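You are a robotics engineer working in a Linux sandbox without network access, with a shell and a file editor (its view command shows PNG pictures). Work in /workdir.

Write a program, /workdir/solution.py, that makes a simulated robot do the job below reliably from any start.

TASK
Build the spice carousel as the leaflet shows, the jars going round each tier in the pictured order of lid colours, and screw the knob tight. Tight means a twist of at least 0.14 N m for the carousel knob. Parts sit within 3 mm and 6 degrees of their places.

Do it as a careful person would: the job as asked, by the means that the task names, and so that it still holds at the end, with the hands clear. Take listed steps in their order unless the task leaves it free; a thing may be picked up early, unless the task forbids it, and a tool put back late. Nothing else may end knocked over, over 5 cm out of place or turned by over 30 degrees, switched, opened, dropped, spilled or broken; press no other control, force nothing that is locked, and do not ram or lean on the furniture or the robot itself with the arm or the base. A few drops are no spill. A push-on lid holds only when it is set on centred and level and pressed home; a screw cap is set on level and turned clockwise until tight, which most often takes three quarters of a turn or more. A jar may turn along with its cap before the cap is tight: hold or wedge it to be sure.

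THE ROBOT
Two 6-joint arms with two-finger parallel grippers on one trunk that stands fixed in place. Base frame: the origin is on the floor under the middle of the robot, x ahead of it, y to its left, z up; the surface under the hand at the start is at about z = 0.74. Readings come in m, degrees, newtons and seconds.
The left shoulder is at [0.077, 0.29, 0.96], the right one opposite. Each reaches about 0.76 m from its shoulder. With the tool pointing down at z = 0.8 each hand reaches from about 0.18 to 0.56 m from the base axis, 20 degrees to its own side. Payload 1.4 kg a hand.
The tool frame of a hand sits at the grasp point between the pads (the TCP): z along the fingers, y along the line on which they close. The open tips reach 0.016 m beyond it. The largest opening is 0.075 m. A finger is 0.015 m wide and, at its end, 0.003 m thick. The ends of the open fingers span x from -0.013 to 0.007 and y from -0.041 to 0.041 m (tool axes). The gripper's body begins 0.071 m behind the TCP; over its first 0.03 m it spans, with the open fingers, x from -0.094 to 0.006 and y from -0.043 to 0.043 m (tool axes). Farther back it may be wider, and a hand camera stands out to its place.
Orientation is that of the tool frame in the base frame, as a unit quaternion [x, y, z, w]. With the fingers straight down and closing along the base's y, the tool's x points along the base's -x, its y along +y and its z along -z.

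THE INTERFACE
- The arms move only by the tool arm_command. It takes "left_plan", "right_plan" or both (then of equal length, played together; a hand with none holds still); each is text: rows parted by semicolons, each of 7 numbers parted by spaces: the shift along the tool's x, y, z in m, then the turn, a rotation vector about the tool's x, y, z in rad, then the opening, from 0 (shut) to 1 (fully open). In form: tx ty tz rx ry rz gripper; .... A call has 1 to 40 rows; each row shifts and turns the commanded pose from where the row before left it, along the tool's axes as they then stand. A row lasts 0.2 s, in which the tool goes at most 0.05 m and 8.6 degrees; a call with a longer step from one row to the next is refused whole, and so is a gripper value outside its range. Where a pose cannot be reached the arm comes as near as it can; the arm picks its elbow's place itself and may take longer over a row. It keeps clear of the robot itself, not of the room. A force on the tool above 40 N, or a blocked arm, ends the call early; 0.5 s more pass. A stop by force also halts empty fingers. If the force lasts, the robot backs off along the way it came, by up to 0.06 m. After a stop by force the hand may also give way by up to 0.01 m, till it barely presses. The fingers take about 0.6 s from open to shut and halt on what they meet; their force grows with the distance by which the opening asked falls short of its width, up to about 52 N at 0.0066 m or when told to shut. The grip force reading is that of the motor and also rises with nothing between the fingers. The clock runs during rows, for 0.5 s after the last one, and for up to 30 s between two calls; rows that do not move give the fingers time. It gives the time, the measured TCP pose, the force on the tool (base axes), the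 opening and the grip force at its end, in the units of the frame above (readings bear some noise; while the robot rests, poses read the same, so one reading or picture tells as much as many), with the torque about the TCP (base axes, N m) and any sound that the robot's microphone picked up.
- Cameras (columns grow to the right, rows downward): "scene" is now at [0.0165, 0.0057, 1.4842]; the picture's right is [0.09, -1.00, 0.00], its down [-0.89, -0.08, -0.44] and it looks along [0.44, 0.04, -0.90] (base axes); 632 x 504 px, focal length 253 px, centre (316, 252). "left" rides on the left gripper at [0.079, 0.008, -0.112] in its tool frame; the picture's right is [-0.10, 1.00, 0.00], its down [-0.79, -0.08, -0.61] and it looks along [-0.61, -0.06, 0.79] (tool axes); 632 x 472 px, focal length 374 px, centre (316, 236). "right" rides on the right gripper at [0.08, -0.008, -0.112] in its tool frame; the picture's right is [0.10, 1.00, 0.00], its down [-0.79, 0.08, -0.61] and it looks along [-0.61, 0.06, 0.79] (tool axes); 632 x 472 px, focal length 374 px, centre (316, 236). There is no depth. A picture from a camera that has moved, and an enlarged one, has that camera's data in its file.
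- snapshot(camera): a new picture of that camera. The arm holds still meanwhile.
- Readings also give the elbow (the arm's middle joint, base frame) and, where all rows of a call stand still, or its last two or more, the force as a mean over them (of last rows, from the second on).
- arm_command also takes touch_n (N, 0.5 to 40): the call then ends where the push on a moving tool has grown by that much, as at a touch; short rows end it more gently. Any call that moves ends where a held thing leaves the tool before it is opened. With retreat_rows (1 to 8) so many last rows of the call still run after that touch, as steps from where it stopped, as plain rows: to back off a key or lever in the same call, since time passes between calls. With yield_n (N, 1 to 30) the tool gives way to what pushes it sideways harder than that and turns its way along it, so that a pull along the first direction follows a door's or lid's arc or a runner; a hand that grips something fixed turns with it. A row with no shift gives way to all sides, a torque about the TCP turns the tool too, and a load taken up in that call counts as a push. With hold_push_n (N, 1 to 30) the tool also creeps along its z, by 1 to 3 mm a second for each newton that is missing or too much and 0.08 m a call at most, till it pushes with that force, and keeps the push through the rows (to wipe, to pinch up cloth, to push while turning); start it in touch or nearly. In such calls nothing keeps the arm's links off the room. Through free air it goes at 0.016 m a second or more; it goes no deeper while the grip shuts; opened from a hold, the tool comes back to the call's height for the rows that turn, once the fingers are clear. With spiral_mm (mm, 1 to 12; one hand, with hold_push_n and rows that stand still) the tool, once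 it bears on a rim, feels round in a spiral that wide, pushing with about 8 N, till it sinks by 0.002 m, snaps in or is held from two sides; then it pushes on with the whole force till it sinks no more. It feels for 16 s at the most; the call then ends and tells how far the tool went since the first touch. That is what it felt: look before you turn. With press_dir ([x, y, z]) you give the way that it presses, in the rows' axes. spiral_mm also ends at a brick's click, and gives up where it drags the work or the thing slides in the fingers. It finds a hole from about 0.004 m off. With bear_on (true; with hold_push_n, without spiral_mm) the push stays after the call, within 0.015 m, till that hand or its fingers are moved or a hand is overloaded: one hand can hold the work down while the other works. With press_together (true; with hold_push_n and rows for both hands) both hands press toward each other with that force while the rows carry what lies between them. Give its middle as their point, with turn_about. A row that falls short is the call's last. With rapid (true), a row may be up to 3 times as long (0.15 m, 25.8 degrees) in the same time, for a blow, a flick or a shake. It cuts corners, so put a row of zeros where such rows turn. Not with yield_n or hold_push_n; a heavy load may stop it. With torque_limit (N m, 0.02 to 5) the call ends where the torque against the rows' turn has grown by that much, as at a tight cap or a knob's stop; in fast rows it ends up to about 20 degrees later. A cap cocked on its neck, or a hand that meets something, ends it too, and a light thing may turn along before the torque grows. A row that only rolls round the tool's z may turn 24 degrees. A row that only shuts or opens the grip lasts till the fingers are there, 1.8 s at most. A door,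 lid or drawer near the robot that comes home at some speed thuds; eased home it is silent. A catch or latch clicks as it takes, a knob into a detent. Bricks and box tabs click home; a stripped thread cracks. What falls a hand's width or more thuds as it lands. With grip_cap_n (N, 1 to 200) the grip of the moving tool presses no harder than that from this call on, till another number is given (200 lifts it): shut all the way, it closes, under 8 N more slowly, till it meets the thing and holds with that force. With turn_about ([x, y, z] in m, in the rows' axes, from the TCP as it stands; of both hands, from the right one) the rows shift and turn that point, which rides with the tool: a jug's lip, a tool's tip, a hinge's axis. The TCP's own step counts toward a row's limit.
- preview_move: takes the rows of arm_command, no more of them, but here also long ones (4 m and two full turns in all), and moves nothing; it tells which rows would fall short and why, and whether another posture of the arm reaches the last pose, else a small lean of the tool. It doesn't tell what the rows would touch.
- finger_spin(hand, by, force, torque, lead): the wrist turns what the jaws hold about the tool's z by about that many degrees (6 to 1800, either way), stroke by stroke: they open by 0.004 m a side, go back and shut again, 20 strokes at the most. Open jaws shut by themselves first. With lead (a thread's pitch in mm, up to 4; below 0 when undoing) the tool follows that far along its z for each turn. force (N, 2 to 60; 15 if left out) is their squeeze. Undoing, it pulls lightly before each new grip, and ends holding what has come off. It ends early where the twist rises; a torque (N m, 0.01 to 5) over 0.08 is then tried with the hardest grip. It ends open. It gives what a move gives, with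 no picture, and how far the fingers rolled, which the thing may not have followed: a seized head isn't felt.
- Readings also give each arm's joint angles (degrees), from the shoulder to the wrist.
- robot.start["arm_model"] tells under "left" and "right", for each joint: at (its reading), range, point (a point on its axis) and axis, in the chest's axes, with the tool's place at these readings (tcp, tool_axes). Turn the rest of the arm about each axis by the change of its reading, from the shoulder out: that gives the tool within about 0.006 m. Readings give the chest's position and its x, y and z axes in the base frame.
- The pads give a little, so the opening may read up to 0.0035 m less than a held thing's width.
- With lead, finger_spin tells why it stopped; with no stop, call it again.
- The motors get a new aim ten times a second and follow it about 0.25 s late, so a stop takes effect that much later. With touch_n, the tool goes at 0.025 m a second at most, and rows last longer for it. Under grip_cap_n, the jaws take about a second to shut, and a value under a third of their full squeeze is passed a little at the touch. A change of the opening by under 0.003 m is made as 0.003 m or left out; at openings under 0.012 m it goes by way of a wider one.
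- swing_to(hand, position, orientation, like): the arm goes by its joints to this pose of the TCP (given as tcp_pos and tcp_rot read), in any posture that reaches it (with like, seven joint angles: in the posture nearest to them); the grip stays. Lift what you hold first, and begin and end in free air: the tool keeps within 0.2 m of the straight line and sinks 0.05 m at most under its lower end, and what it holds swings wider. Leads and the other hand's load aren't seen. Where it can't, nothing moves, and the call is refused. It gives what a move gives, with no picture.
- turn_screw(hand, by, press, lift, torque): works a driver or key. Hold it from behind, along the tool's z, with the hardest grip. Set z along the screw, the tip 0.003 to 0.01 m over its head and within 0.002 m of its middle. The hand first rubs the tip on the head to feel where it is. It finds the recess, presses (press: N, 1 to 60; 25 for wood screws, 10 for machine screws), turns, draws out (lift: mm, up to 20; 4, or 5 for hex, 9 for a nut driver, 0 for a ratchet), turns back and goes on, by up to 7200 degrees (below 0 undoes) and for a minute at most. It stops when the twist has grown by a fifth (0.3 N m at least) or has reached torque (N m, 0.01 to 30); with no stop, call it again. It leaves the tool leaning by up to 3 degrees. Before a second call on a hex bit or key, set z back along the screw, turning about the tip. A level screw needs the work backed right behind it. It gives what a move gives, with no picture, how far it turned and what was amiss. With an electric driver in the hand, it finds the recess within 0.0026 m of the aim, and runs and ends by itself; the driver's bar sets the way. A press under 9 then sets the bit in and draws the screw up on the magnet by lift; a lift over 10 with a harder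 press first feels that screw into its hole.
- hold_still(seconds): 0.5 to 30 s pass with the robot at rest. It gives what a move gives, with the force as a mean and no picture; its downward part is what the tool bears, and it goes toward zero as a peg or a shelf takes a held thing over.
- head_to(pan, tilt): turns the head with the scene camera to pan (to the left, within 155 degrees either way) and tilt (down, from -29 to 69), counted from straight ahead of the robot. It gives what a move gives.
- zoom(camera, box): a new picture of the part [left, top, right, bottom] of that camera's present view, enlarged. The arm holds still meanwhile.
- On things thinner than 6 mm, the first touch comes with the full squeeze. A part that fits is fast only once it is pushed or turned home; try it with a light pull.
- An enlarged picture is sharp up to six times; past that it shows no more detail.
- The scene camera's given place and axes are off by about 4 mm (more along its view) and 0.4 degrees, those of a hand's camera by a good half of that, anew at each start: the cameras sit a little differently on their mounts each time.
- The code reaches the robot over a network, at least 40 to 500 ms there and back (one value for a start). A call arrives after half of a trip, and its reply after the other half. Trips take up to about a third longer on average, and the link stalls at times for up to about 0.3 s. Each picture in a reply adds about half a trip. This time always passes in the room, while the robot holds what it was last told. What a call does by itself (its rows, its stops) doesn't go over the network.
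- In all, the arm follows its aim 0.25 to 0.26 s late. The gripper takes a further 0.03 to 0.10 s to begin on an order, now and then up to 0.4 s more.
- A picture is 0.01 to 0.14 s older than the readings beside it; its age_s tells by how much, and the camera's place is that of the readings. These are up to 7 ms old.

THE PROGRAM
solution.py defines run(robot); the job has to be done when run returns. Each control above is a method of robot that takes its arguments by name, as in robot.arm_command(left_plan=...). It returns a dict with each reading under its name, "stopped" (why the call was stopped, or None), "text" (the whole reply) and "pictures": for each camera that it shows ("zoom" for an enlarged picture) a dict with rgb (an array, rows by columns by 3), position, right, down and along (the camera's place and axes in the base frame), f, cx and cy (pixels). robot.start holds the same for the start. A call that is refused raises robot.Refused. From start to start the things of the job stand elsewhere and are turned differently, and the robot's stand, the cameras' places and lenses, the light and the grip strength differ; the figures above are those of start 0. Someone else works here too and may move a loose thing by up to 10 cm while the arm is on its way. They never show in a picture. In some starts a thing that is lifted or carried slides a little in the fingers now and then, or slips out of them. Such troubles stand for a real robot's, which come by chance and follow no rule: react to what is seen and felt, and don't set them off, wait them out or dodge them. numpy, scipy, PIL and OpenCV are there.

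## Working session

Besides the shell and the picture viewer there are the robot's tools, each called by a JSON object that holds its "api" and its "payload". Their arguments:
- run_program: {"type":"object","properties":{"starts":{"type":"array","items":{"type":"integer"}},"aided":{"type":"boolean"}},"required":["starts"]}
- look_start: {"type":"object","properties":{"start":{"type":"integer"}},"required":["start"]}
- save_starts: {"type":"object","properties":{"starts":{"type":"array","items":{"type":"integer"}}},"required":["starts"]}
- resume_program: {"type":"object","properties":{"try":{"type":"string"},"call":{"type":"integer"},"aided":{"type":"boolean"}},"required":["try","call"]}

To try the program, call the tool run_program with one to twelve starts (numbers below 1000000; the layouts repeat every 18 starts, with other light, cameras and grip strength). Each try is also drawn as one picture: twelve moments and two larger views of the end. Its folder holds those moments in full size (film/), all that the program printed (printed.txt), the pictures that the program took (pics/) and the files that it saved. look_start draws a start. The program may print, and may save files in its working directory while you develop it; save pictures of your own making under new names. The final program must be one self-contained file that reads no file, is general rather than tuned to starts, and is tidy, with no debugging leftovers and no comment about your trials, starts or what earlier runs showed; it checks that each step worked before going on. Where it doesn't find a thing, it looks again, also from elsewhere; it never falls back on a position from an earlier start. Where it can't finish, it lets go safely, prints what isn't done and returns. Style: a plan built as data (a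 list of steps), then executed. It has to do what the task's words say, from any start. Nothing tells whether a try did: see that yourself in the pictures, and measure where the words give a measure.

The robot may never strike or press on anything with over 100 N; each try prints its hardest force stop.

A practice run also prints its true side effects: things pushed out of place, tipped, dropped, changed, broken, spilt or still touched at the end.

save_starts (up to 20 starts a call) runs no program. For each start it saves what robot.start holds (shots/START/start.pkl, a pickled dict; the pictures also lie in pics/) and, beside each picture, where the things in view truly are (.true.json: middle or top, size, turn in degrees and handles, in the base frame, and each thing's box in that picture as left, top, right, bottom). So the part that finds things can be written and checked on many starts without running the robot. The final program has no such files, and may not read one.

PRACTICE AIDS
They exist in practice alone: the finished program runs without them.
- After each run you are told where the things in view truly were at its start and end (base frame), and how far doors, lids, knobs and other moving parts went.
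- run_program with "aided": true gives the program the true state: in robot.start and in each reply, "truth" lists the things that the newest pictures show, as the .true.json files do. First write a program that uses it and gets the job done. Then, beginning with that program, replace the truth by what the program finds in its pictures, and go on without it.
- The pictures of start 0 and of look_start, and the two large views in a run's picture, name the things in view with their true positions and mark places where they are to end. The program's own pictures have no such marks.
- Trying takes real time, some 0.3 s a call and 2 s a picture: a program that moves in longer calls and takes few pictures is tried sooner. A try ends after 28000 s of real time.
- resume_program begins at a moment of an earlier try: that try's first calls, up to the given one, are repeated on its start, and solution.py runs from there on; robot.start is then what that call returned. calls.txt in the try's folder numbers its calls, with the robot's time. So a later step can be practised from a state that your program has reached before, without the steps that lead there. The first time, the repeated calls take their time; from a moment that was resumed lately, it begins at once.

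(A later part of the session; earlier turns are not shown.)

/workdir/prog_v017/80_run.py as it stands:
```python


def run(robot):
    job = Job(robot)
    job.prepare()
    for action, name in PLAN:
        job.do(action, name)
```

```bash
cd /workdir && cat prog/70_skills.py | head -420
```

```text
# ---------------------------------------------------------------------------- doing the job

GRIP_FORCE = 30
EMPTY = 12 * MM  # a shut hand that reads less holds nothing
TIGHT = 0.22  # N m, safely above the 0.14 asked for
FIRM = 0.18  # N m that must remain after such a stop, as the joints' friction can set one off, too
MOST_STROKES = 90
IN_HAND = spread((1.5, 0.5, 1.5), (1, 3, 1))
CREEP = spread((1.5, 0.1, 1.5), (0.3, 2, 0.3))  # in the fingers, from one look to the next
ATTEMPTS = 8
EASY = 2  # the cost up to which a stance leaves good room
MOST_SPIN = 80 * DEG  # of a tier, in one go

HEAD_POSES = [(0, 60), (6, 55), (-6, 65)]  # pan and tilt in degrees
# Where the hand cameras look from (x, y to the own side, z, heading to the own side, tilt).
LOOKOUTS = [(0.36, 0.3, 1.03, 0, 15), (0.27, 0.12, 1.02, -140, 0), (0.27, 0.3, 0.98, -100, -15),
            (0.36, 0.08, 1.05, -20, 10), (0.3, 0.35, 1.02, 40, 0), (0.46, 0.3, 1.05, -10, 25)]

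Choice = namedtuple("Choice", "cost arm stance")


class Job:
    def __init__(self, robot):
        self.robot, self.world = robot, World()
        self.arms = self.world.hands = [Arm(robot, self.world, side) for side in SIDES]
        self.scene = self.whole = self.spots = None
        self.stack, self.first_ring = [], {}
        self.goals = {}  # for each part that has been on its way, where it belongs

    # ------------------------------------------------------------------------ looking

    def prepare(self):
        """Clear the view, find all parts and learn both arms' errors."""
        for arm in self.arms:
            arm.follow(np.array([arm.joints, np.r_[arm.joints[0], arm.parked[1:]], arm.parked]), 0.03)
            arm.anchor(arm.parked)
        if not any(self.overview(pan, tilt) for pan, tilt in HEAD_POSES):
            raise Trouble("the leaflet and the foot were not found")
        for arm in self.arms:
            for lookout in LOOKOUTS[:2]:
                self.look_from(arm, lookout)
        self.world.belief.pin(self.scene.slots)
        self.find_all()
        places = np.array([place_of(part.pose()) for part in self.world.parts])
        taken = self.world.rods().skin()[:, 1]
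        self.world.sides = min(taken.min() - 0.06, -ROOM), max(taken.max() + 0.06, ROOM)
        (near, right, _), (far, left, _) = places.min(0), places.max(0)
        self.spots = grid(np.arange(max(near, 0.26), far, 0.03), np.arange(right, left, 0.03), (TABLE,))

    def overview(self, pan, tilt):
        """Turn the head and seek everything from there. Returns whether the leaflet and the foot were found."""
        self.robot.head_to(pan=pan, tilt=tilt)
        picture = self.robot.snapshot(camera="scene")["pictures"]["scene"]
        self.scene = Body(self.world.belief, None, camera_pose(picture), spread((3, 0, 4), 0.3))
        self.whole = View(self.world, self.scene, picture)
        score, frame = self.close_up(grid((0.5, 0.92), (-0.3, 0.3), (TABLE, TABLE + 0.2))).leaflet()
        if score > 0.5:
            self.world.leaflet = [LEAFLET.moved(frame)]
        panorama = self.panorama()
        panorama.calibrate(Marks(self.world.belief, None, PLATE_EDGE))
        self.survey(panorama)
        return bool(self.world.leaflet) and self.world.foot.known

    def zoom(self, left, top, width, height):
        box = [float(x) for x in (left, top, left + width, top + height)]
        return self.robot.zoom(camera="scene", box=box)["pictures"]["zoom"]

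    def panorama(self):
        """The whole workspace at four times the scene camera's scale."""
        height, width = np.array(self.whole.image.shape[:2]) // 4
        top = round(self.whole.project(grid(WORKSPACE[0], (0,), (TABLE,)))[:, 1].mean()) - height
        tiles = [[self.zoom(i * width, top + j * height, width, height) for i in range(4)] for j in range(2)]
        rgb = np.vstack([np.hstack([tile["rgb"] for tile in row]) for row in tiles])
        return View(self.world, self.scene, {**tiles[0][0], "rgb": rgb})

    def close_up(self, points):
        """The scene camera's view of some points and what lies around them."""
        full = np.array(self.whole.image.shape[1::-1])
        pixels = self.whole.project(points)
        size = full * np.clip(((np.ptp(pixels, axis=0) + 20) / full).max(), 1 / 6, 1)
        corner = ((pixels.min(0) + pixels.max(0) - size) / 2).clip(0, full - size)
        return View(self.world, self.scene, self.zoom(*corner, *size))

    def survey(self, view):
        """Update the belief from a view, and seek the missing parts in it."""
        grades = self.world.check(view)
        self.world.search(view)
        return grades

    def look(self, arm, seek=False):
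        if arm.load:
            arm.load.loosen(CREEP)
        view = View(self.world, arm.camera, self.robot.snapshot(camera=arm.side)["pictures"][arm.side])
        if arm.opening > FULL_OPENING - MM:
            view.calibrate(arm.fingers)
        grades = self.world.check_from_hand(view)
        if seek:
            self.world.search(view)
        return grades

    def look_from(self, arm, lookout):
        x, y, z, heading, tilt = lookout
        self.give_way(arm)
        tool = pose((x, y * arm.sign, z)) @ tool_turn(heading * arm.sign * DEG, tilt * DEG)
        goal = arm.solve(tool).clip(LOWEST + LIMIT_SLACK, HIGHEST - LIMIT_SLACK)
        if min(Room(self.world, arm, FULL_OPENING).clearance(goal)) > 0.02:
            arm.travel(goal)
            self.look(arm, seek=True)

    def give_way(self, arm=None):
        """Park the arms, all but one."""
        for other in self.arms:
            if other is not arm and abs(other.joints - other.parked).max() > 5 * DEG:
                other.rise()
                other.travel(other.parked)

    def find_all(self):
        """Seek the missing parts: from above, at their goals, and then with each hand's camera."""
        if self.world.missing():
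            self.give_way()
            self.survey(self.panorama())
        for part in self.world.missing():
            if part in self.goals:
                self.seen_at(part, self.goals[part])
        for arm in self.arms:
            for lookout in LOOKOUTS[1:]:
                if self.world.missing() and not arm.load:
                    self.look_from(arm, lookout)
        if self.world.missing():
            raise Trouble("not found: " + ", ".join(part.name for part in self.world.missing()))

    def shown(self, part):
        return self.world.check(self.close_up(part.rods().skin())).get(part, 0) > SEEN

    def seen_at(self, part, goal, arm=None):
        """Whether a hand's camera or the scene camera shows a part at a goal; if not, it is missing."""
        part.attach(*goal)
        part.known = True
        if arm and (self.look(arm).get(part, 0) > SEEN or self.shown(part)):
            return True
        self.give_way()
        if not self.shown(part):
            self.lose(part)
        return part.known

    def lose(self, part):
        if part.parent in self.arms:
            part.parent.load = None
        part.attach(None, part.pose(), ON_TABLE)
        part.known = False

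    def holds(self, arm):
        """Whether a hand's opening and its camera tell that the load is where it is believed to be."""
        return arm.opening > arm.load.width() - 6 * MM and self.look(arm).get(arm.load, 1) > LOST

    def check_load(self, arm):
        if not self.holds(arm):
            raise Trouble(f"the {arm.load.name} part is not in the hand as it should be")

    def home_in(self, arm, target, point, tolerance, helped=False):
        """Look and settle until a point of the tool's frame is where the target pose puts it."""
        for _ in range(7):
            self.check_load(arm) if arm.load else self.look(arm)
            if helped:
                self.world.check(self.close_up(np.vstack([part.rods().skin() for part in (self.world.foot, arm.load)])))
            miss = carry(arm.pose(), point()) - carry(target(), point())
            if norm(miss * (1, 1, 0.5)) < tolerance:
                return
            arm.settle(target())
            tolerance *= 1.15
        raise Trouble("the hand does not come to its place")

    # ------------------------------------------------------------------------ choosing

    def choose(self, part, give=None, frame=None, but=(), extra=()):
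        """The best arm and stance to take a part, so that give(arm, held) has a stance to let go of it.

        For looking ahead, the part may be thought at another pose, with some parts gone and extra rods there.
        """
        frame = part.pose() if frame is None else frame
        offers = [(cost + norm((place_of(frame) - place_of(arm.base))[:2]) ** 2, arm, tools)
                  for cost, tools in grips(part.shape, frame) for arm in self.arms]
        by_plate = PLATE.distance(raised(frame, 0.07)[None, :3, 3])[0] < 0.06
        offers = [(*offer, False) for offer in offers] + [(cost + 0.5, *rest, True) for cost, *rest in offers if by_plate]
        best = Choice(np.inf, None, None)
        for cost, arm, tools, slanted in sorted(offers, key=lambda offer: offer[0]):
            if cost < best.cost and slack(arm.solve(tools)).max() > LIMIT_SLACK:
                width = part.shape.width(inverse(tools[0]) @ frame)
                room = Room(self.world, arm, (width, width + 2 * SPARE), but=[part, *but], extra=extra)
                take = room.stance(tools, slanted=slanted)
                cost += take.cost
                if give and cost < best.cost:
                    cost += give(arm, inverse(take.tool) @ frame).cost
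                best = Choice(cost, arm, take) if cost < best.cost else best
        return best

    def relay(self, part, but=()):
        """The best way to take a part so that it can be put on the table again."""
        return self.choose(part, partial(self.on_table, part), but=but)

    def later_cost(self, part, frame):
        """How hard it will be to take a part at a pose once the carousel has grown until that part's turn."""
        height = 105 if part.name in (*LOWER, "spacer", "turntable") else 195
        carousel = rod(85, 0, height, place_of(self.world.foot.pose()))
        return self.choose(part, frame=frame, but=self.world.loose(), extra=[carousel]).cost

    def in_the_way(self, part):
        """The loose part that most hinders the taking of a part."""
        others = [other for other in self.world.loose() if other is not part]
        _, arm, stance = self.relay(part, but=others)
        if not arm or not others:
            raise Trouble(f"there is no grip on the {part.name} part")
        skin = carry(stance.tool, arm.skin(part.shape.width(inverse(stance.tool) @ part.pose()) + 2 * SPARE))
        return min(others, key=lambda other: other.rods().distance(skin).min())

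    def seat(self, part=None):
        """The place on the post where the next part comes to rest."""
        height = FOOT_TOP + sum(below.shape.height for below in self.stack if below.name != "knob")
        return place_of(self.world.foot.pose()) + (THREAD_START if part and part.name == "knob" else height) * Z

    def post_top(self):
        return place_of(self.world.foot.pose()) + POST_TOP * Z

    def on_post(self, part, arm, held):
        """The stance in which a hand lets go of a part on the post: as low as the post lets it come."""
        seat, top = self.seat(part), self.post_top()
        skin = carry(inverse(held), arm.skin(part.shape.width(held)))
        over = skin[norm(skin[:, :2], axis=1) < 11 * MM, 2]
        drop = max(0, top[2] + 8 * MM - over.min(initial=1) - seat[2])
        if drop > max(0, top[2] - seat[2] - 15 * MM) or abs(held[1, 2]) > 0.7:
            return NO_STANCE
        room = Room(self.world, arm, part.shape.width(held) + 2 * LOOSE, but=[part, self.world.foot, *self.stack[-1:]])
        lifts = np.linspace(0, top[2] + 25 * MM - seat[2] - drop, 4)
        stance = room.stance(holding_tools(held, seat + drop * Z), lifts, len(lifts))
        return stance._replace(cost=stance.cost + 2 * drop)

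    def table_stances(self, part, arm, held):
        """Stances in which a hand puts a part on free spots, the handiest first: standing, and then lying."""
        room = Room(self.world, arm, part.shape.width(held) + 2 * LOOSE, but=[part])
        free = Rods(room.rods).distance(self.spots + 0.015 * Z) - part.shape.radius
        reach = norm((self.spots - place_of(arm.base))[:, :2], axis=1)
        spots = []
        for i in np.argsort(0.3 * abs(reach - 0.34) + 0.1 * abs(self.spots[:, 1]) - np.minimum(free, 0.1)):
            if free[i] > 0.02 and reach[i] < 0.55 and all(norm(self.spots[i] - spot) > 0.05 for spot in spots):
                spots.append(self.spots[i])
        lying = part.shape.lying() if len(part.shape.bands) else None
        ways = [(0, spot, HEADINGS, 0) for spot in spots[:8] if abs(held[1, 2]) < 0.7]
        ways += [(2, spot + lying[2, 3] * Z, headings, np.arccos(lying[2, 2]))
                 for spot in spots[:4] if lying is not None for headings in np.split(HEADINGS, 9)]
        for cost, *way in ways:
            stance = room.stance(holding_tools(held, *way))
            if stance.cost < EASY:
                yield stance._replace(cost=cost + stance.cost)

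    def on_table(self, part, arm, held):
        return next(self.table_stances(part, arm, held), NO_STANCE)

    def stroke(self, knob):
        """The arm that turns the knob best, and its tool's poses about the foot through one clockwise stroke."""
        offers, foot = [], pose(place_of(self.world.foot.pose()))
        for cost, tools in grips(knob.shape, pose(self.seat() + 2 * MM * Z)):
            for arm in self.arms:
                slacks = slack(arm.solve(raised(tools[:, None], LIFTS[:3]))).min(1)
                for first, count in grid(range(len(tools)), (5, 9, 13)):
                    steps = first - np.arange(count)
                    strain = 3 * np.exp(-slacks[steps].min() / (4 * DEG))
                    offers.append((cost + strain - 0.1 * count, arm, inverse(foot) @ tools[steps]))
        return min(offers, key=lambda offer: offer[0])[1:]

    def in_ring(self, jar, ring, arm, held):
        """The stance in which a hand lets go of a jar in the ring at a place."""
        return Room(self.world, arm, jar.shape.grip + 2 * LOOSE, but=[jar]).stance(holding_tools(held, ring))

    def nearest_arm(self, part):
        return min(self.arms, key=lambda arm: norm(place_of(part.pose()) - place_of(arm.base)))

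    def ring_cost(self, jar, ring):
        """How hard it is for the arm next to a jar to set it in the ring at a place."""
        holds = [inverse(tools[0]) for _, tools in islice(grips(jar.shape, pose()), 7, len(TILTS), 2)]
        return min(self.in_ring(jar, ring, self.nearest_arm(jar), held).cost for held in holds)

    def ring(self, lid):
        """The top turntable, and the place on it for a lid colour."""
        tier = [part for part in self.stack if part.name == "turntable"][-1]
        lids, spots = LOWER if lid in LOWER else UPPER, RINGS + RING_FLOOR * Z
        if tier not in self.first_ring:
            jars, rings = [self.part(name) for name in lids], carry(tier.pose(), spots)
            places = np.array([place_of(jar.pose()) for jar in jars])
            costs = [norm(places - np.roll(rings, -k, 0), axis=1).sum() + self.ring_cost(jars[0], ring) / 2
                     for k, ring in enumerate(rings)]
            self.first_ring[tier] = np.argmin(costs)
        return tier, spots[(self.first_ring[tier] + lids.index(lid)) % 6]

    def part(self, name):
        """The part of that name to build in next: one that is on its way, or else the one nearest to the foot."""
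        parts = [part for part in self.world.parts if part.name == name and part not in self.stack]
        return min(parts, key=lambda part: (not part.parent, norm(place_of(part.pose()) - self.seat())))

    # ------------------------------------------------------------------------ handling

    def fetch(self, part, give):
        """Get a part into a hand that has a stance to give it, by way of the table if need be."""
        for _ in range(8):
            if part.parent:
                arm, stance = part.parent, give(part.parent, part.local())
                if stance.tool is not None:
                    return arm, stance
                self.put_down(arm, lambda frame: self.choose(part, give, frame).cost)
            choice = self.choose(part, give)
            if choice.cost > 2 * EASY:
                relay = self.relay(part)
                choice = relay if relay.cost + 2 * EASY < choice.cost else choice
            if choice.arm:
                self.take(part, choice.arm, choice.stance)
            else:
                self.set_aside(self.in_the_way(part), place_of(part.pose()))
        raise Trouble(f"no grip brings the {part.name} part to its place")

    def set_aside(self, part, away_from):
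        """Move a part to a spot where it is easy to take later on."""
        _, arm, stance = self.relay(part)
        if not arm:
            raise Trouble(f"the {part.name} part cannot be set aside")
        self.take(part, arm, stance)
        self.put_down(arm, lambda frame: self.later_cost(part, frame) + EASY * (norm(place_of(frame) - away_from) < 0.17))

    def take(self, part, arm, stance):
        """Lift a part; what comes up wrongly is set back."""
        self.grasp(part, arm, stance)
        tool = arm.pose()
        arm.rise()
        if not self.holds(arm):
            if arm.opening > EMPTY:
                arm.dive(tool, stance.slanted)
                arm.open(arm.opening + 2 * LOOSE)
            self.lose(part)
            raise Trouble(f"the {part.name} part did not come up as it should")

    def grasp(self, part, arm, stance):
        planned = part.pose()
        width = part.shape.width(inverse(stance.tool) @ planned)

        def target():
            shift = inverse(planned) @ part.pose()
            if not part.known or norm(place_of(shift)) > 8 * MM or norm(turn_of(shift)) > 10 * DEG:
                raise Trouble(f"the {part.name} part has been moved")
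            return part.pose() @ inverse(planned) @ stance.tool

        self.give_way(arm)
        arm.asked = width + 2 * SPARE
        arm.travel(arm.posture(raised(target(), stance.lift, stance.slanted)))
        part.loosen(spread((2, 2, 0), (0, 0, 0 if part.upright() else 3)))
        self.look(arm)
        self.survey(self.close_up(place_of(planned) + 0.16 * circle(4)))
        room = Room(self.world, arm, (width, arm.asked), but=[part])
        way = arm.posture(raised(target(), np.linspace(0, stance.lift, 4), stance.slanted))
        if self.world.missing() or min(min(room.clearance(joints, at_table=True)) for joints in way) < -MM:
            raise Trouble(f"things around the {part.name} part have been moved")
        arm.dive(raised(target(), MM), stance.slanted)
        self.home_in(arm, target, lambda: PAD[None], 2.2 * MM)
        self.close_on(arm, part, width)
        held = inverse(arm.pose()) @ part.pose()
        part.attach(arm, pose(-carry(held, part.shape.middle)[0] * Y) @ held, IN_HAND)
        arm.load = part

    def close_on(self, arm, part, width):
        arm.shut(GRIP_FORCE)
        if not -3.5 * MM < arm.opening - width < 2 * MM:
            arm.open(width + 2 * SPARE)
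            raise Trouble(f"the fingers did not close on the {part.name} part")

    def bring(self, arm, stance, place, gap, tolerance, helped=False):
        """Carry the load to a gap above place(); returns the tool's pose as a function of that height."""
        part, frame = arm.load, stance.tool @ arm.load.local()
        heading, lean = heading_of(stance.tool), np.arccos(frame[2, 2].clip(-1, 1))
        top = frame[2, 3] + stance.lift - place()[2]

        def over(height):
            return holding_tools(part.local(), place() + height * Z, heading, lean)

        self.world.check(self.close_up(place() + 0.13 * circle(4)))
        arm.travel(arm.posture(over(top)))
        self.check_load(arm)
        arm.dive(over(gap + 2 * MM))
        self.home_in(arm, lambda: over(gap), lambda: place_of(part.local())[None], tolerance, helped)
        return over

    def let_go(self, arm, goal):
        """Open, rise, and look whether the part is now at its goal: a parent, a pose on it and its doubt."""
        part, width, arm.load = arm.load, arm.load.width(), None
        part.attach(*goal)
        arm.open(width + 2 * LOOSE)
        if part.parent:
            self.jolt()
        arm.rise()
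        if not self.seen_at(part, goal, arm):
            raise Trouble(f"the {part.name} part is not seen in its place")

    def jolt(self):
        """A touch may have shifted the foot, and the turntables spin and rock on the post."""
        self.world.foot.loosen(spread((1.5, 1.5, 0), 0))
        for part in self.stack:
            if part.name == "turntable":
                part.loosen(spread((0.2, 0.2, 0), (0.8, 0.8, 2)))

    def put_down(self, arm, hardship=lambda frame: 0):
        """Put the load on the table, at a pose from which it is not hard to go on."""
        part, offers = arm.load, []
        for stance in islice(self.table_stances(part, arm, part.local()), 16):
            offers.append((hardship(stance.tool @ part.local()), stance))
            if offers[-1][0] < EASY:
                break
        if not offers:
            raise Trouble(f"there is no room to put the {part.name} part down")
        stance = min(offers, key=lambda offer: offer[0])[1]
        spot = place_of(stance.tool @ part.local())
        over = self.bring(arm, stance, lambda: spot, 6 * MM, 4 * MM)
        arm.settle(over(-MM), free=False)
```

```bash
cd /workdir && cat prog/70_skills.py | tail -n +421; cat prog/80_run.py
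```

```text
        frame = part.pose()
        if part.upright():
            rest = pose(turn=bearing(frame[:, 0]) * Z)
        else:
            rest = pose(turn=bearing(frame[:, 2]) * Z) @ part.shape.lying()
        place = (place_of(frame) - place_of(rest)) * (1, 1, 0) + TABLE * Z
        self.let_go(arm, (None, pose(place) @ rest, spread((3, 3, 0.1), (0.02, 0.02, 6))))

    def recover(self):
        """Back off from the parts, and find out whether a hand has lost what it held."""
        self.jolt()
        for arm in self.arms:
            if arm.load:
                arm.shut(GRIP_FORCE)
                if arm.opening < EMPTY:
                    self.lose(arm.load)
            arm.rise()

    # ------------------------------------------------------------------------ the steps

    def do(self, action, name):
        """Carry out one step of the plan, in several attempts if need be."""
        for attempt in range(ATTEMPTS):
            self.world.unrest = 0.3 * attempt
            try:
                if attempt:
                    self.recover()
                self.find_all()
                for arm in self.arms:
                    if arm.load and (arm.load.name != name or attempt % 3 == 2):
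                        self.put_down(arm)
                return getattr(self, action)(name)
            except Trouble as trouble:
                print(f"{action} {name}: {trouble}")
        raise Trouble(f"{ATTEMPTS} attempts failed")

    def make_room(self, _):
        """Set aside the parts which the growing carousel would shut in."""
        for part in self.world.loose():
            later = self.later_cost(part, part.pose())
            if later > EASY and self.choose(part).cost < later - 0.5 and self.relay(part).arm:
                self.set_aside(part, self.seat())

    def thread(self, name):
        """Slide a part down the post."""
        part = self.part(name)
        if part.parent is not self.world.foot:
            self.slide_on(part)
        self.stack.append(part)

    def slide_on(self, part):
        arm, stance = self.fetch(part, partial(self.on_post, part))
        depth = place_of(stance.tool @ part.local())[2] - self.post_top()[2]
        seat = self.seat(part) - place_of(self.world.foot.pose())

        def goal():
            turn = turn_of(inverse(self.world.foot.pose()) @ part.pose()) * Z
            return self.world.foot, pose(seat, turn), spread((0.4, 0.4, 0.5), (0.3, 0.3, 5))

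        over = self.bring(arm, stance, self.post_top, 4 * MM, 1.3 * MM, helped=True)
        self.goals[part] = goal()
        arm.settle(over(-10 * MM), rows=24, free=False)
        if place_of(part.pose())[2] - self.post_top()[2] > -3.5 * MM:
            raise Trouble(f"the {part.name} did not go onto the post")
        arm.glide(over(depth), pace=0.006, free=False)
        self.let_go(arm, goal())

    def load(self, lid):
        """Set a jar in its ring, which is first spun round to the arm if it is hard to reach."""
        jar, (tier, spot) = self.part(lid), self.ring(lid)

        def ring():
            return carry(tier.pose(), spot[None])[0]

        def give(arm, held):
            return self.in_ring(jar, ring(), arm, held)

        for _ in range(3):
            way = place_of(self.nearest_arm(jar).base) - self.seat()
            turn = wrapped(bearing(way) - bearing(ring() - self.seat()), -90 * DEG)
            if (jar.parent or abs(turn) < 30 * DEG or self.ring_cost(jar, ring()) < EASY
                    or self.choose(jar, give).cost < 1.5 * EASY):
                break
            self.spin(tier, turn.clip(-MOST_SPIN, MOST_SPIN))
        if jar.parent is not tier:
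            arm, stance = self.fetch(jar, give)
            self.goals[jar] = tier, pose(spot), spread((1, 1, 0.3), 0.2)
            over = self.bring(arm, stance, ring, RING_DEPTH + 5 * MM, 1.5 * MM)
            self.seat_jar(arm, over(-MM))

    def seat_jar(self, arm, tool):
        """Press the held jar into its ring, feeling around if it sits on the rim, and let go."""
        jar = arm.load
        tier, local, _ = self.goals[jar]
        for shift in (0 * X, *3 * MM * circle(4)):
            arm.settle(pose(shift) @ tool, free=False)
            if (jar.pose() - tier.pose() @ local)[2, 3] < RING_DEPTH / 2:
                return self.let_go(arm, self.goals[jar])
        raise Trouble(f"the {jar.name} jar did not go into its ring")

    def spin(self, tier, turn):
        """Spin a tier by carrying one of its jars round, if there is one that lends itself to it."""
        jars = self.world.riders(tier)

        def swung(frame, turns):
            return pose(self.seat(), outer(turns, Z)) @ pose(-self.seat()) @ frame

        def at_end(jar, arm, held):
            room = Room(self.world, arm, jar.shape.grip + 2 * LOOSE, but=jars)
            return room.stance(swung(jar.pose() @ inverse(held), [turn]))

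        offers = [(*self.choose(jar, partial(at_end, jar)), jar) for jar in jars]
        cost, arm, stance, jar = min(offers, key=lambda offer: offer[0], default=(np.inf, None, None, None))
        if cost > 3 * EASY:
            return
        self.grasp(jar, arm, stance)
        tools, begun = swung(arm.pose(), np.linspace(0, turn, 12)), bearing(place_of(jar.pose()) - self.seat())
        try:
            arm.follow(np.vstack([arm.joints, arm.posture(raised(tools[1:], 3 * MM))]), 0.005, free=False)
        finally:
            tier.rest = tier.rest @ pose(turn=(bearing(place_of(jar.pose()) - self.seat()) - begun) * Z)
            tier.loosen(spread(0, (1, 1, 3)))
        self.seat_jar(arm, tools[-1])

    def tighten(self, _):
        """Turn the knob clockwise, stroke by stroke, until it withstands the torque twice and sits on its collar."""
        knob = self.stack[-1]
        arm, stroke = self.stroke(knob)

        def tools(height=0):
            return pose(place_of(self.world.foot.pose()) + height * Z) @ stroke

        self.give_way(arm)
        arm.asked = knob.shape.grip + 2 * SPARE
        arm.travel(arm.posture(tools(LIFTS[2])[0]))
        self.look(arm)
        arm.dive(tools()[0])
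        held = 0
        for _ in range(MOST_STROKES):
            knob.loosen(spread((0, 0, 0.5), 0))
            self.home_in(arm, lambda: tools()[0], lambda: PAD[None], 2 * MM)
            self.close_on(arm, knob, knob.shape.grip)
            begun, path, torque = heading_of(arm.pose()), arm.posture(tools(-MM)), 0
            try:
                arm.follow(np.vstack([arm.joints, path[1:]]), 0.035, free=False, torque_limit=TIGHT)
            except Tight as stop:
                torque = stop.args[0]
            turn = wrapped(begun - heading_of(arm.pose()), -60 * DEG)
            knob.rest = raised(knob.rest, -PITCH * turn / (2 * np.pi))
            arm.open(knob.shape.grip + 2 * SPARE)
            held = 0 if torque < FIRM else 1 if turn > 10 * DEG else held + 1
            if held == 2:
                break
            back = arm.posture(tools()[:1 + abs(path - arm.joints).sum(1).argmin()])
            arm.follow(np.vstack([arm.joints, back[::-1]]), 0.045, free=False)
        else:
            raise Trouble("the knob turns without getting tight")
        arm.rise()
        knob.loosen(spread((0, 0, 1), 0))
        self.look(arm)
        self.world.check(self.close_up(knob.rods().skin()))
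        if place_of(knob.pose())[2] - self.seat()[2] > 3 * MM:
            raise Trouble("the knob has jammed above its collar")

    def inspect(self, name):
        """With the hands clear, see that each jar of a tier is in its ring, and put it back if not."""
        self.give_way()
        for jar in map(self.part, LOWER if name == "lower tier" else UPPER):
            if not jar.parent or not self.seen_at(jar, self.goals[jar]):
                self.find_all()
                self.load(jar.name)
                raise Trouble(f"the {jar.name} jar had left its ring")

    def finish(self):
        """Put down what a hand still holds, and take both hands clear."""
        for _ in range(3):
            try:
                self.recover()
                for arm in self.arms:
                    if arm.load:
                        self.put_down(arm)
                return self.give_way()
            except Trouble as trouble:
                print(f"Clearing the hands: {trouble}")


def run(robot):
    job, steps = Job(robot), list(PLAN)
    try:
        job.prepare()
        while steps:
            job.do(*steps[0])
            steps.pop(0)
    except (Trouble, robot.Refused) as trouble:
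        print(f"Giving up: {trouble}")
    job.finish()
    print("Not done: " + "; ".join(map(" ".join, steps)) if steps else "The carousel is built and its knob is tight.")
```

```bash
cd /workdir && cat prog/40_vision.py prog/45_scene.py
```

```text
# ---------------------------------------------------------------------------- pictures

WORKSPACE = ((0.14, 0.80), (-0.64, 0.64))
CELL = 2 * MM
EDGE_BIAS = 0.15 * MM
LOST, SEEN, SURE = 0.45, 0.6, 0.8  # grades: the share of its outline that a part shows
Fit = namedtuple("Fit", "grade count frame motion weight pull")


def camera_pose(picture):
    axes = np.column_stack([picture["right"], picture["down"], picture["along"]])
    return pose(picture["position"], Rotation.from_matrix(axes).as_rotvec())


def likeness(colours, wanted):
    """From 0 to 1; lenient on brightness, strict on hue."""
    ratio = np.log((colours + 0.1) / (np.asarray(wanted, np.float32) + 0.1))
    light = ratio.mean(-1, keepdims=True)
    return np.exp(-((ratio - light) ** 2).sum(-1) / 0.08 - light[..., 0] ** 2 / 0.2)


def contrast(one, other):
    """From 0 to 1, for colours relative to the table's."""
    step = one - other
    light = step.mean(-1, keepdims=True)
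    size = np.sqrt(light[..., 0] ** 2 + 2 * ((step - light) ** 2).mean(-1)) / ((one + other).mean(-1) / 2 + 0.25)
    return size / (size + 0.05)


def best_sample(score, cov, count, random):
    """The draw from a normal distribution that scores best, found by narrowing in on it."""
    values, vectors = np.linalg.eigh(cov)
    root = vectors * np.sqrt(np.maximum(values, 0))
    best = np.zeros(len(cov))
    for width in (1.5, 0.6, 0.25, 0.1):
        draws = np.vstack([best, best + width * random.standard_normal((count, len(cov)))])
        best = draws[(score(draws @ root.T) - 0.002 * (draws**2).sum(1)).argmax()]
    return root @ best


class View:
    """A picture, the camera that took it and the world that it shows."""

    def __init__(self, world, camera, picture):
        self.world, self.camera, self.focal = world, camera, float(picture["f"])
        self.centre = np.array([picture["cx"], picture["cy"]]) - 0.5
        self.image = cv2.GaussianBlur(np.asarray(picture["rgb"], np.float32), (0, 0), 0.7)
        self.screens = world.screens(camera)
        self.refresh()
        table = grid(*[np.arange(*span, 0.015) for span in WORKSPACE], (TABLE,))
        colours = self.colours(table[self.shows(table)])
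        self.image /= np.median(colours if len(colours) > 20 else self.image.reshape(-1, 3), 0) + 1

    def refresh(self):
        self.frame = self.camera.pose()
        self.eye = place_of(self.frame)

    def project(self, points):
        local = (points - self.eye) @ self.frame[:3, :3]
        return self.centre + self.focal * local[..., :2] / np.maximum(local[..., 2:], 1e-4)

    def sample(self, pixels):
        """The colours at an array of pixels; black outside the picture."""
        if not pixels.size:
            return np.zeros(pixels.shape[:-1] + (3,))
        sheet = np.atleast_3d(pixels.clip(-9, 9999).astype(np.float32)).reshape(len(pixels), -1, 2)
        return cv2.remap(self.image, sheet, None, cv2.INTER_LINEAR).reshape(pixels.shape[:-1] + (3,))

    def colours(self, points):
        return self.sample(self.project(points))

    def shows(self, points, ignored=None):
        """Which points lie in the picture with nothing in front of them."""
        pixels = self.project(points)
        shown = ((pixels > 6) & (pixels < np.array(self.image.shape[1::-1]) - 7)).all(1)
        if shown.any():
            for solid in self.screens + [self.world.rods(but=[ignored])]:
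                shown[shown] = ~solid.hides(points[shown], self.eye, 2 * MM)
        return shown

    def edges(self, parts, twist):
        """The outlines in view of parts that twist about the first one: pixels, normals, slopes."""
        pivot = twisted(parts[0].pose(), twist)
        outlines = [part.outline(self, pivot @ inverse(parts[0].pose()) @ part.pose()) for part in parts]
        points, tangents = map(np.vstack, zip(*outlines))
        pixels = self.project(points)
        normals = (self.project(points + 0.1 * MM * tangents) - pixels)[:, ::-1] * (1, -1)
        normals /= norm(normals, axis=1, keepdims=True) + 1e-12
        depth = (points - self.eye) @ self.frame[:3, 2]
        slope = np.c_[self.focal * normals, -(normals * (pixels - self.centre)).sum(1)] / depth[:, None]
        slope = slope @ self.frame[:3, :3].T
        return pixels, normals, np.c_[slope, np.cross(points - place_of(pivot), slope)]

    def across(self, pixels, normals, reach):
        """The contrast at every half pixel along the normals, from -reach to reach."""
        steps = np.arange(-2 * reach - 2, 2 * reach + 3) / 2
        line = pixels[:, None] + steps[:, None] * normals[:, None]
        along = (normals[:, ::-1] * (1, -1))[:, None]
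        colours = sum(self.sample(line + shift * along) for shift in (-1.5, 0, 1.5)) / 3
        return contrast(colours[:, 4:], colours[:, :-4])

    def fit(self, parts, widest=10):
        """Fit the outlines of parts, as one body, near where they are believed to be.

        The search spreads by widest pixels at most. Gives None if too little is in view.
        """
        frame = parts[0].pose()
        pixels, normals, slopes = self.edges(parts, np.zeros(6))
        if len(pixels) < 12:
            return None
        motion = motion_at(place_of(frame), parts[0].motion() - self.camera.motion())
        cov = motion @ self.world.belief.cov @ motion.T + np.diag(spread(0.15, 0.05) ** 2)
        doubt = np.sqrt(((slopes @ cov) * slopes).sum(1).mean())
        width = min(doubt, widest)
        reach = int(3 * width) + 3
        strength, rows = self.across(pixels, normals, reach), np.arange(len(pixels))
        strength = cv2.GaussianBlur(strength, (0, 1), 0.5 + width / 4)

        def score(twists):
            steps = np.rint(2 * (twists @ slopes.T + reach)).astype(int)
            return strength[rows, steps.clip(0, 4 * reach)].mean(1)

        twist = best_sample(score, cov * (width / doubt) ** 2, 400, self.world.random)
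        unit = np.hypot(0.7, 0.2 * MM * self.focal / norm(place_of(frame) - self.eye))
        for blurs in ((5, 4, 3, 2.5, 2), (2, 1.5, 1, 1)):
            pixels, normals, slopes = self.edges(parts, twist)
            if len(pixels) < 12:
                return None
            offsets, heights = peaks(self.across(pixels, normals, 8))
            offsets += (slopes @ twist)[:, None]
            for blur in np.minimum(blurs, 1 + width) * unit:
                weights = heights**2 * np.exp(-((offsets - (slopes @ twist)[:, None]) / blur) ** 2 / 2)
                found = np.take_along_axis(offsets, weights.argmax(1)[:, None], 1)[:, 0]
                weights = weights.max(1)
                trust = slopes.T * weights / (unit**2 * np.sqrt(weights.sum() + 1))
                weight, pull = trust @ slopes, trust @ found
                twist = np.linalg.solve(inverse(cov) + weight, pull)
        # An edge's own bias does not average out, and it tells most on distance and turn.
        grade = np.minimum(weights / 0.2, 1).mean()
        ray, bias = place_of(frame) - self.eye, EDGE_BIAS * (1 + 15 * max(0, SURE - grade))
        floor = block_diag(np.eye(3) + outer(ray, ray) / parts[0].size ** 2, np.eye(3) / parts[0].size ** 2)
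        soft = inverse(np.eye(6) + bias**2 * weight @ floor)
        return Fit(grade, len(pixels), twisted(frame, twist), motion, soft @ weight, soft @ pull)

    def accept(self, fit, share=1):
        self.world.belief.update(fit.motion, fit.weight, fit.pull, share)
        self.refresh()

    def calibrate(self, marks):
        fit = self.fit([marks])
        if fit.grade > SEEN:
            self.accept(fit)

    def count(self, part):
        """How many points of a part's outline are in view."""
        return len(part.outline(self, part.pose())[0])

    def align(self):
        """Bring a hand's camera into line with the outlines of all parts at rest at once."""
        parts = sorted(self.world.resting(), key=self.count, reverse=True)
        for widest, share in ((20, 0), (5, 0.03)):
            fit = self.fit(parts, widest)
            if fit:
                self.accept(fit, share)

    def align_colours(self):
        """Bring a hand's camera roughly into line with the colours of the parts on the table."""
        parts = [part for part in self.world.known() if part.upright() and not part.parent]
        points = np.vstack([carry(part.pose(), face_points(part.shape)) for part in parts])
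        wanted = np.repeat([part.colours[0] for part in parts], len(points) // len(parts), 0)
        motion = motion_at(self.eye, self.camera.motion())
        columns, rows = (np.arange(0, size, 8) for size in self.image.shape[1::-1])
        rays = carry(self.frame, 0.2 * grid((columns - self.centre[0]) / self.focal,
                                            (rows - self.centre[1]) / self.focal, (1,)))
        covered = np.any([block.hides(rays, self.eye, 2 * MM) for block in self.camera.parent.blocks()[:-2]], 0)
        free = np.pad(~covered.reshape(len(columns), len(rows)), 1)

        def score(twists):
            seen = self.project(carry(self.frame @ inverse(twisted(self.frame, twists)), points))
            cells = (seen / 8 + 1.5).clip(0, np.array(free.shape) - 1).astype(int)
            return ((likeness(self.sample(seen), wanted) - 0.3) * free[cells[..., 0], cells[..., 1]]).sum(1) / 20

        twist = best_sample(score, motion @ self.world.belief.cov @ motion.T, 4000, self.world.random)
        weight = np.diag(spread(0.1, 0.02) ** -2)
        self.accept(Fit(1, 0, None, motion, weight, weight @ twist), share=0.002)

    def flat(self, height):
        """The picture laid on the workspace at some height."""
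        xs, ys = (np.arange(*span, CELL) for span in WORKSPACE)
        return self.colours(grid(xs, ys, (TABLE + height,)).reshape(len(xs), len(ys), 3))

    def standing_spots(self, shape, parts):
        """Poses at which the picture shows a top face like that of one of some parts."""
        height, inner, rim = shape.face
        image = self.flat(height)
        insides = [slid(image, inner * way) for way in circle(12)]
        edge = sum(contrast(inside, slid(image, (rim + 3 * MM) * way)) ** 2
                   for inside, way in zip(insides, circle(12))) / 12
        mean = sum(insides) / 12
        even = 1 - sum(contrast(inside, mean) ** 2 for inside in insides) / 12
        places = {tuple(place) for part in parts for _, place in summits(edge * even * likeness(mean, part.colours[0]))}
        turns = np.arange(0, 60, 10) * DEG if shape is SHAPES["turntable"] else [0]
        return [pose(place, turn * Z) for place in places for turn in turns]

    def lying_spots(self, part):
        """Poses at which the picture shows the colours of a part on its side, the likeliest first."""
        shape, ways = part.shape, circle(30)
        if not len(shape.bands):
            return []
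        image, scores = self.flat(shape.radius), 1
        for (bottom, top, _), colour in zip(shape.bands, part.colours):
            alike = cv2.blur(likeness(image, colour), (7, 7))
            levels = np.linspace(bottom, top, 4) - shape.height / 2
            scores = scores * np.array([sum(slid(alike, level * way) for level in levels) / 4 for way in ways])
        spots = [(score, pose(place, bearing(way) * Z) @ shape.lying())
                 for way, sheet in zip(ways, scores) for score, place in summits(sheet)]
        return [frame for _, frame in sorted(spots, key=lambda spot: -spot[0])]

    def resemblance(self, part, frame):
        """From 0 to 1, how well the colours that the picture has at a pose go with a part."""
        eye, shape = place_of(inverse(frame) @ self.frame), part.shape
        facing = circle(24)[circle(24) @ eye > 0.75 * norm(eye[:2])]
        patches = [(outer(np.linspace(bottom, top, 8), Z)[:, None] + radius * facing).reshape(-1, 3)
                   for bottom, top, radius in shape.bands]
        patches = [points[~shape.rods.hides(points, eye, 0)] for points in patches]
        if frame[2, 2] > 0.7:
            patches[:1] = [face_points(shape)]
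        scores = []
        for points, colour in zip(patches, part.colours):
            points = carry(frame, points)
            points = points[self.shows(points, part)]
            if len(points) >= 5:
                scores.append(likeness(np.median(self.colours(points), 0), colour))
            elif not scores:
                return 0
        return np.average(scores, weights=(2, 1)[:len(scores)]) ** 0.5

    def leaflet(self):
        """The pose of the leaflet's board, and how well its drawings match there."""
        points = carry(LEAN, np.array([(0, y, z) for y, z, _ in DRAWINGS]))
        best = (0, None)
        for heading in np.arange(-16, 17, 2) * DEG:
            for x in np.arange(0.45, 0.85, 3 * MM):
                frames = pose(grid((x,), np.arange(-0.3, 0.3, 3 * MM), (TABLE,)), heading * Z)
                scores = likeness(self.colours(carry(frames, points)), [c for *_, c in DRAWINGS]).mean(1)
                best = max(best, (scores.max(), frames[scores.argmax()]), key=lambda pair: pair[0])
        return best


def face_points(shape):
    return shape.face[0] * Z + shape.face[1] * circle(8)


def peaks(strength):
    """The sub-pixel offsets and the heights of the maxima of contrast rows; other heights are 0."""
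    before, middle, after = strength[:, :-2], strength[:, 1:-1], strength[:, 2:]
    top = (middle >= before) & (middle > after) & (middle > 0.2)
    steps = (np.arange(middle.shape[1]) - middle.shape[1] // 2) / 2
    return steps + top * (after - before) / 4 / np.maximum(2 * middle - before - after, 1e-6), top * middle


def slid(image, shift):
    """A workspace image in which each cell holds what lies a shift away from it."""
    matrix = np.array([(1, 0, -shift[1] / CELL), (0, 1, -shift[0] / CELL)])
    return cv2.warpAffine(image, matrix, image.shape[1::-1], borderMode=cv2.BORDER_REPLICATE)


def summits(scores, count=5):
    """The scores and places of a workspace image's highest local maxima."""
    cells = np.argwhere((scores == maximum_filter(scores, 11)) & (scores > 0.01))
    cells = cells[np.argsort(-scores[tuple(cells.T)])[:count]]
    return [(scores[tuple(cell)], np.r_[np.array(WORKSPACE)[:, 0] + CELL * cell, TABLE]) for cell in cells]


SLIDE = spread((5, 0.2, 5), (1, 9, 1))  # of a part that gives in the fingers
ALIKE = 0.3  # the least that a find's grade times its resemblance has to come to


class World:
    """The parts, the cameras and the arms as they are believed to be."""

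    def __init__(self):
        self.belief, self.random = Belief(), np.random.default_rng(0)
        self.hands, self.leaflet = [], []
        self.sides = -ROOM, ROOM  # walls may stand beyond these
        self.unrest = 0  # chance in the choice of poses, so that a second attempt differs from the first
        names = ["foot"] + [name for action, name in PLAN if action in ("thread", "load")]
        self.parts = [Part(self.belief, name) for name in names]
        self.foot = self.parts[0]

    def known(self):
        return [part for part in self.parts if part.known]

    def missing(self):
        return [part for part in self.parts if not part.known]

    def resting(self):
        return [part for part in self.known() if part.parent not in self.hands]

    def loose(self):
        return [part for part in self.parts[1:] if not part.parent]

    def riders(self, tier):
        return [part for part in self.parts if part.parent is tier]

    def rods(self, but=()):
        rows = [part.rods().rows for part in self.known() if part not in but]
        return Rods(np.vstack(rows) if rows else [])

    def screens(self, camera):
        """All but the parts that can stand in a camera's way."""
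        solids = [PLATE, *self.leaflet]
        for hand in self.hands:
            solids += hand.blocks()[:-2] if camera.parent is hand else hand.blocks() + [hand.limbs()]
        return solids

    def is_free(self, part, frame, gap=-4 * MM):
        """Whether there is room on the table for a part at a pose."""
        middle = carry(frame, part.shape.middle)
        gaps = [norm((other.middle() - middle)[0, :2]) - other.shape.radius
                for other in self.known() if other is not part and not other.parent]
        gaps += [board.distance(middle)[0] for board in self.leaflet]
        return min(gaps, default=1) - part.shape.radius > gap

    def check(self, view):
        """Refine the belief by all that a view shows. Returns the grades of the parts in view.

        A loose part that has gone from its place counts as missing from then on.
        """
        grades = {}
        for part in sorted(self.known(), key=view.count, reverse=True):
            fit = view.fit([part])
            if fit and fit.grade < SURE:
                fit = self.refit(view, part, fit)
            if fit:
                grades[part] = fit.grade
                if fit.grade > SEEN:
                    view.accept(fit)
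                elif fit.grade < LOST and fit.count > 25 and not part.parent and part is not self.foot:
                    part.known = False
        return grades

    def check_from_hand(self, view):
        """The same for a hand's view. If it fits poorly, try whether the arm is not where it is believed to be."""
        start, offers = self.state(), []
        for steps in ([], [view.align], [view.align_colours, view.align]):
            self.restore(*start, view)
            if steps:
                view.camera.parent.unlearn()
            for step in steps:
                step()
            grades = self.check(view)
            rated = [(grade, view.count(part) + 1) for part, grade in grades.items() if part.parent not in self.hands]
            worth = sum(grade * count for grade, count in rated) / sum(count for _, count in rated) if rated else 1
            offers.append((worth - 0.06 * bool(steps), grades, self.state()))
            if worth > SURE:
                break
        _, grades, state = max(offers, key=lambda offer: offer[0])
        self.restore(*state, view)
        return grades

    def state(self):
        return self.belief.mean.copy(), self.belief.cov.copy(), self.known()

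    def restore(self, mean, cov, known, view):
        self.belief.mean, self.belief.cov = mean.copy(), cov.copy()
        for part in self.parts:
            part.known = part in known
        view.refresh()

    def refit(self, view, part, fit):
        """A better fit, if a part has slid in the fingers or has been pushed or spun."""
        parts = [part]
        if part.parent in self.hands:
            deviations = SLIDE
        elif not part.parent and not view.camera.parent:
            deviations = spread((5, 5, 0), (0, 0, 0 if part is self.foot else 8))
        elif part.name == "turntable" and part.parent and fit.count > 60:
            deviations, parts = spread(0, (1, 1, 10)), [part, *self.riders(part)]
        else:
            return fit
        cov, narrow = self.belief.cov.copy(), view.fit(parts) or fit
        part.loosen(deviations)
        wide = view.fit(parts, widest=30)
        if wide and wide.grade > max(narrow.grade + 0.08, SEEN if part.parent else SURE):
            return wide
        self.belief.cov = cov
        return fit

    def search(self, view):
        """Look for the missing parts all over a view, whether they stand or lie."""
        for shape in sorted(SHAPES.values(), key=lambda shape: -shape.radius):
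            parts = [part for part in self.missing() if part.shape is shape]
            if not parts:
                continue
            frames = [frame for frame in view.standing_spots(shape, parts) if self.is_free(parts[0], frame)]
            for part in parts:
                frames += islice((frame for frame in view.lying_spots(part) if self.is_free(part, frame)
                                  and view.shows(carry(frame, shape.middle)).all()), 12)
            self.match(view, parts, frames)

    def match(self, view, parts, frames):
        """Deal some like parts out to the poses that look most like them."""
        shape, spots = parts[0].shape, []
        offers = [self.rate(view, parts, frame) for frame in frames]
        for worths, frame in sorted(offers, key=lambda offer: -offer[0].max()):
            apart = [norm(carry(frame, shape.middle) - carry(other, shape.middle)) for _, other in spots]
            if worths.max() > ALIKE and min(apart, default=1) > 1.8 * shape.radius:
                spots.append((worths, frame))
        table = np.reshape([worths for worths, _ in spots], (-1, len(parts)))
        for i, j in zip(*linear_sum_assignment(table, maximize=True)):
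            parts[j].attach(None, spots[i][1], ON_TABLE)
            fit = view.fit([parts[j]], widest=2)
            if table[i, j] > ALIKE and fit and fit.grade > SEEN:
                parts[j].known = True
                view.accept(fit)

    def rate(self, view, parts, frame):
        """How much the picture near a pose looks like each of some like parts, and the pose that fits best."""
        parts[0].attach(None, frame, ON_TABLE)
        fit = view.fit(parts[:1], widest=4 * MM * view.focal / norm(place_of(frame) - view.eye))
        if not fit or fit.grade < SEEN:
            return np.zeros(len(parts)), frame
        ray = place_of(fit.frame) - view.eye
        place = view.eye + ray * (frame[2, 3] - view.eye[2]) / ray[2]
        frame = twisted(frame, np.r_[place - place_of(frame), turn_of(fit.frame @ inverse(frame)) * Z])
        return fit.grade * np.array([view.resemblance(part, fit.frame) for part in parts]), frame
```

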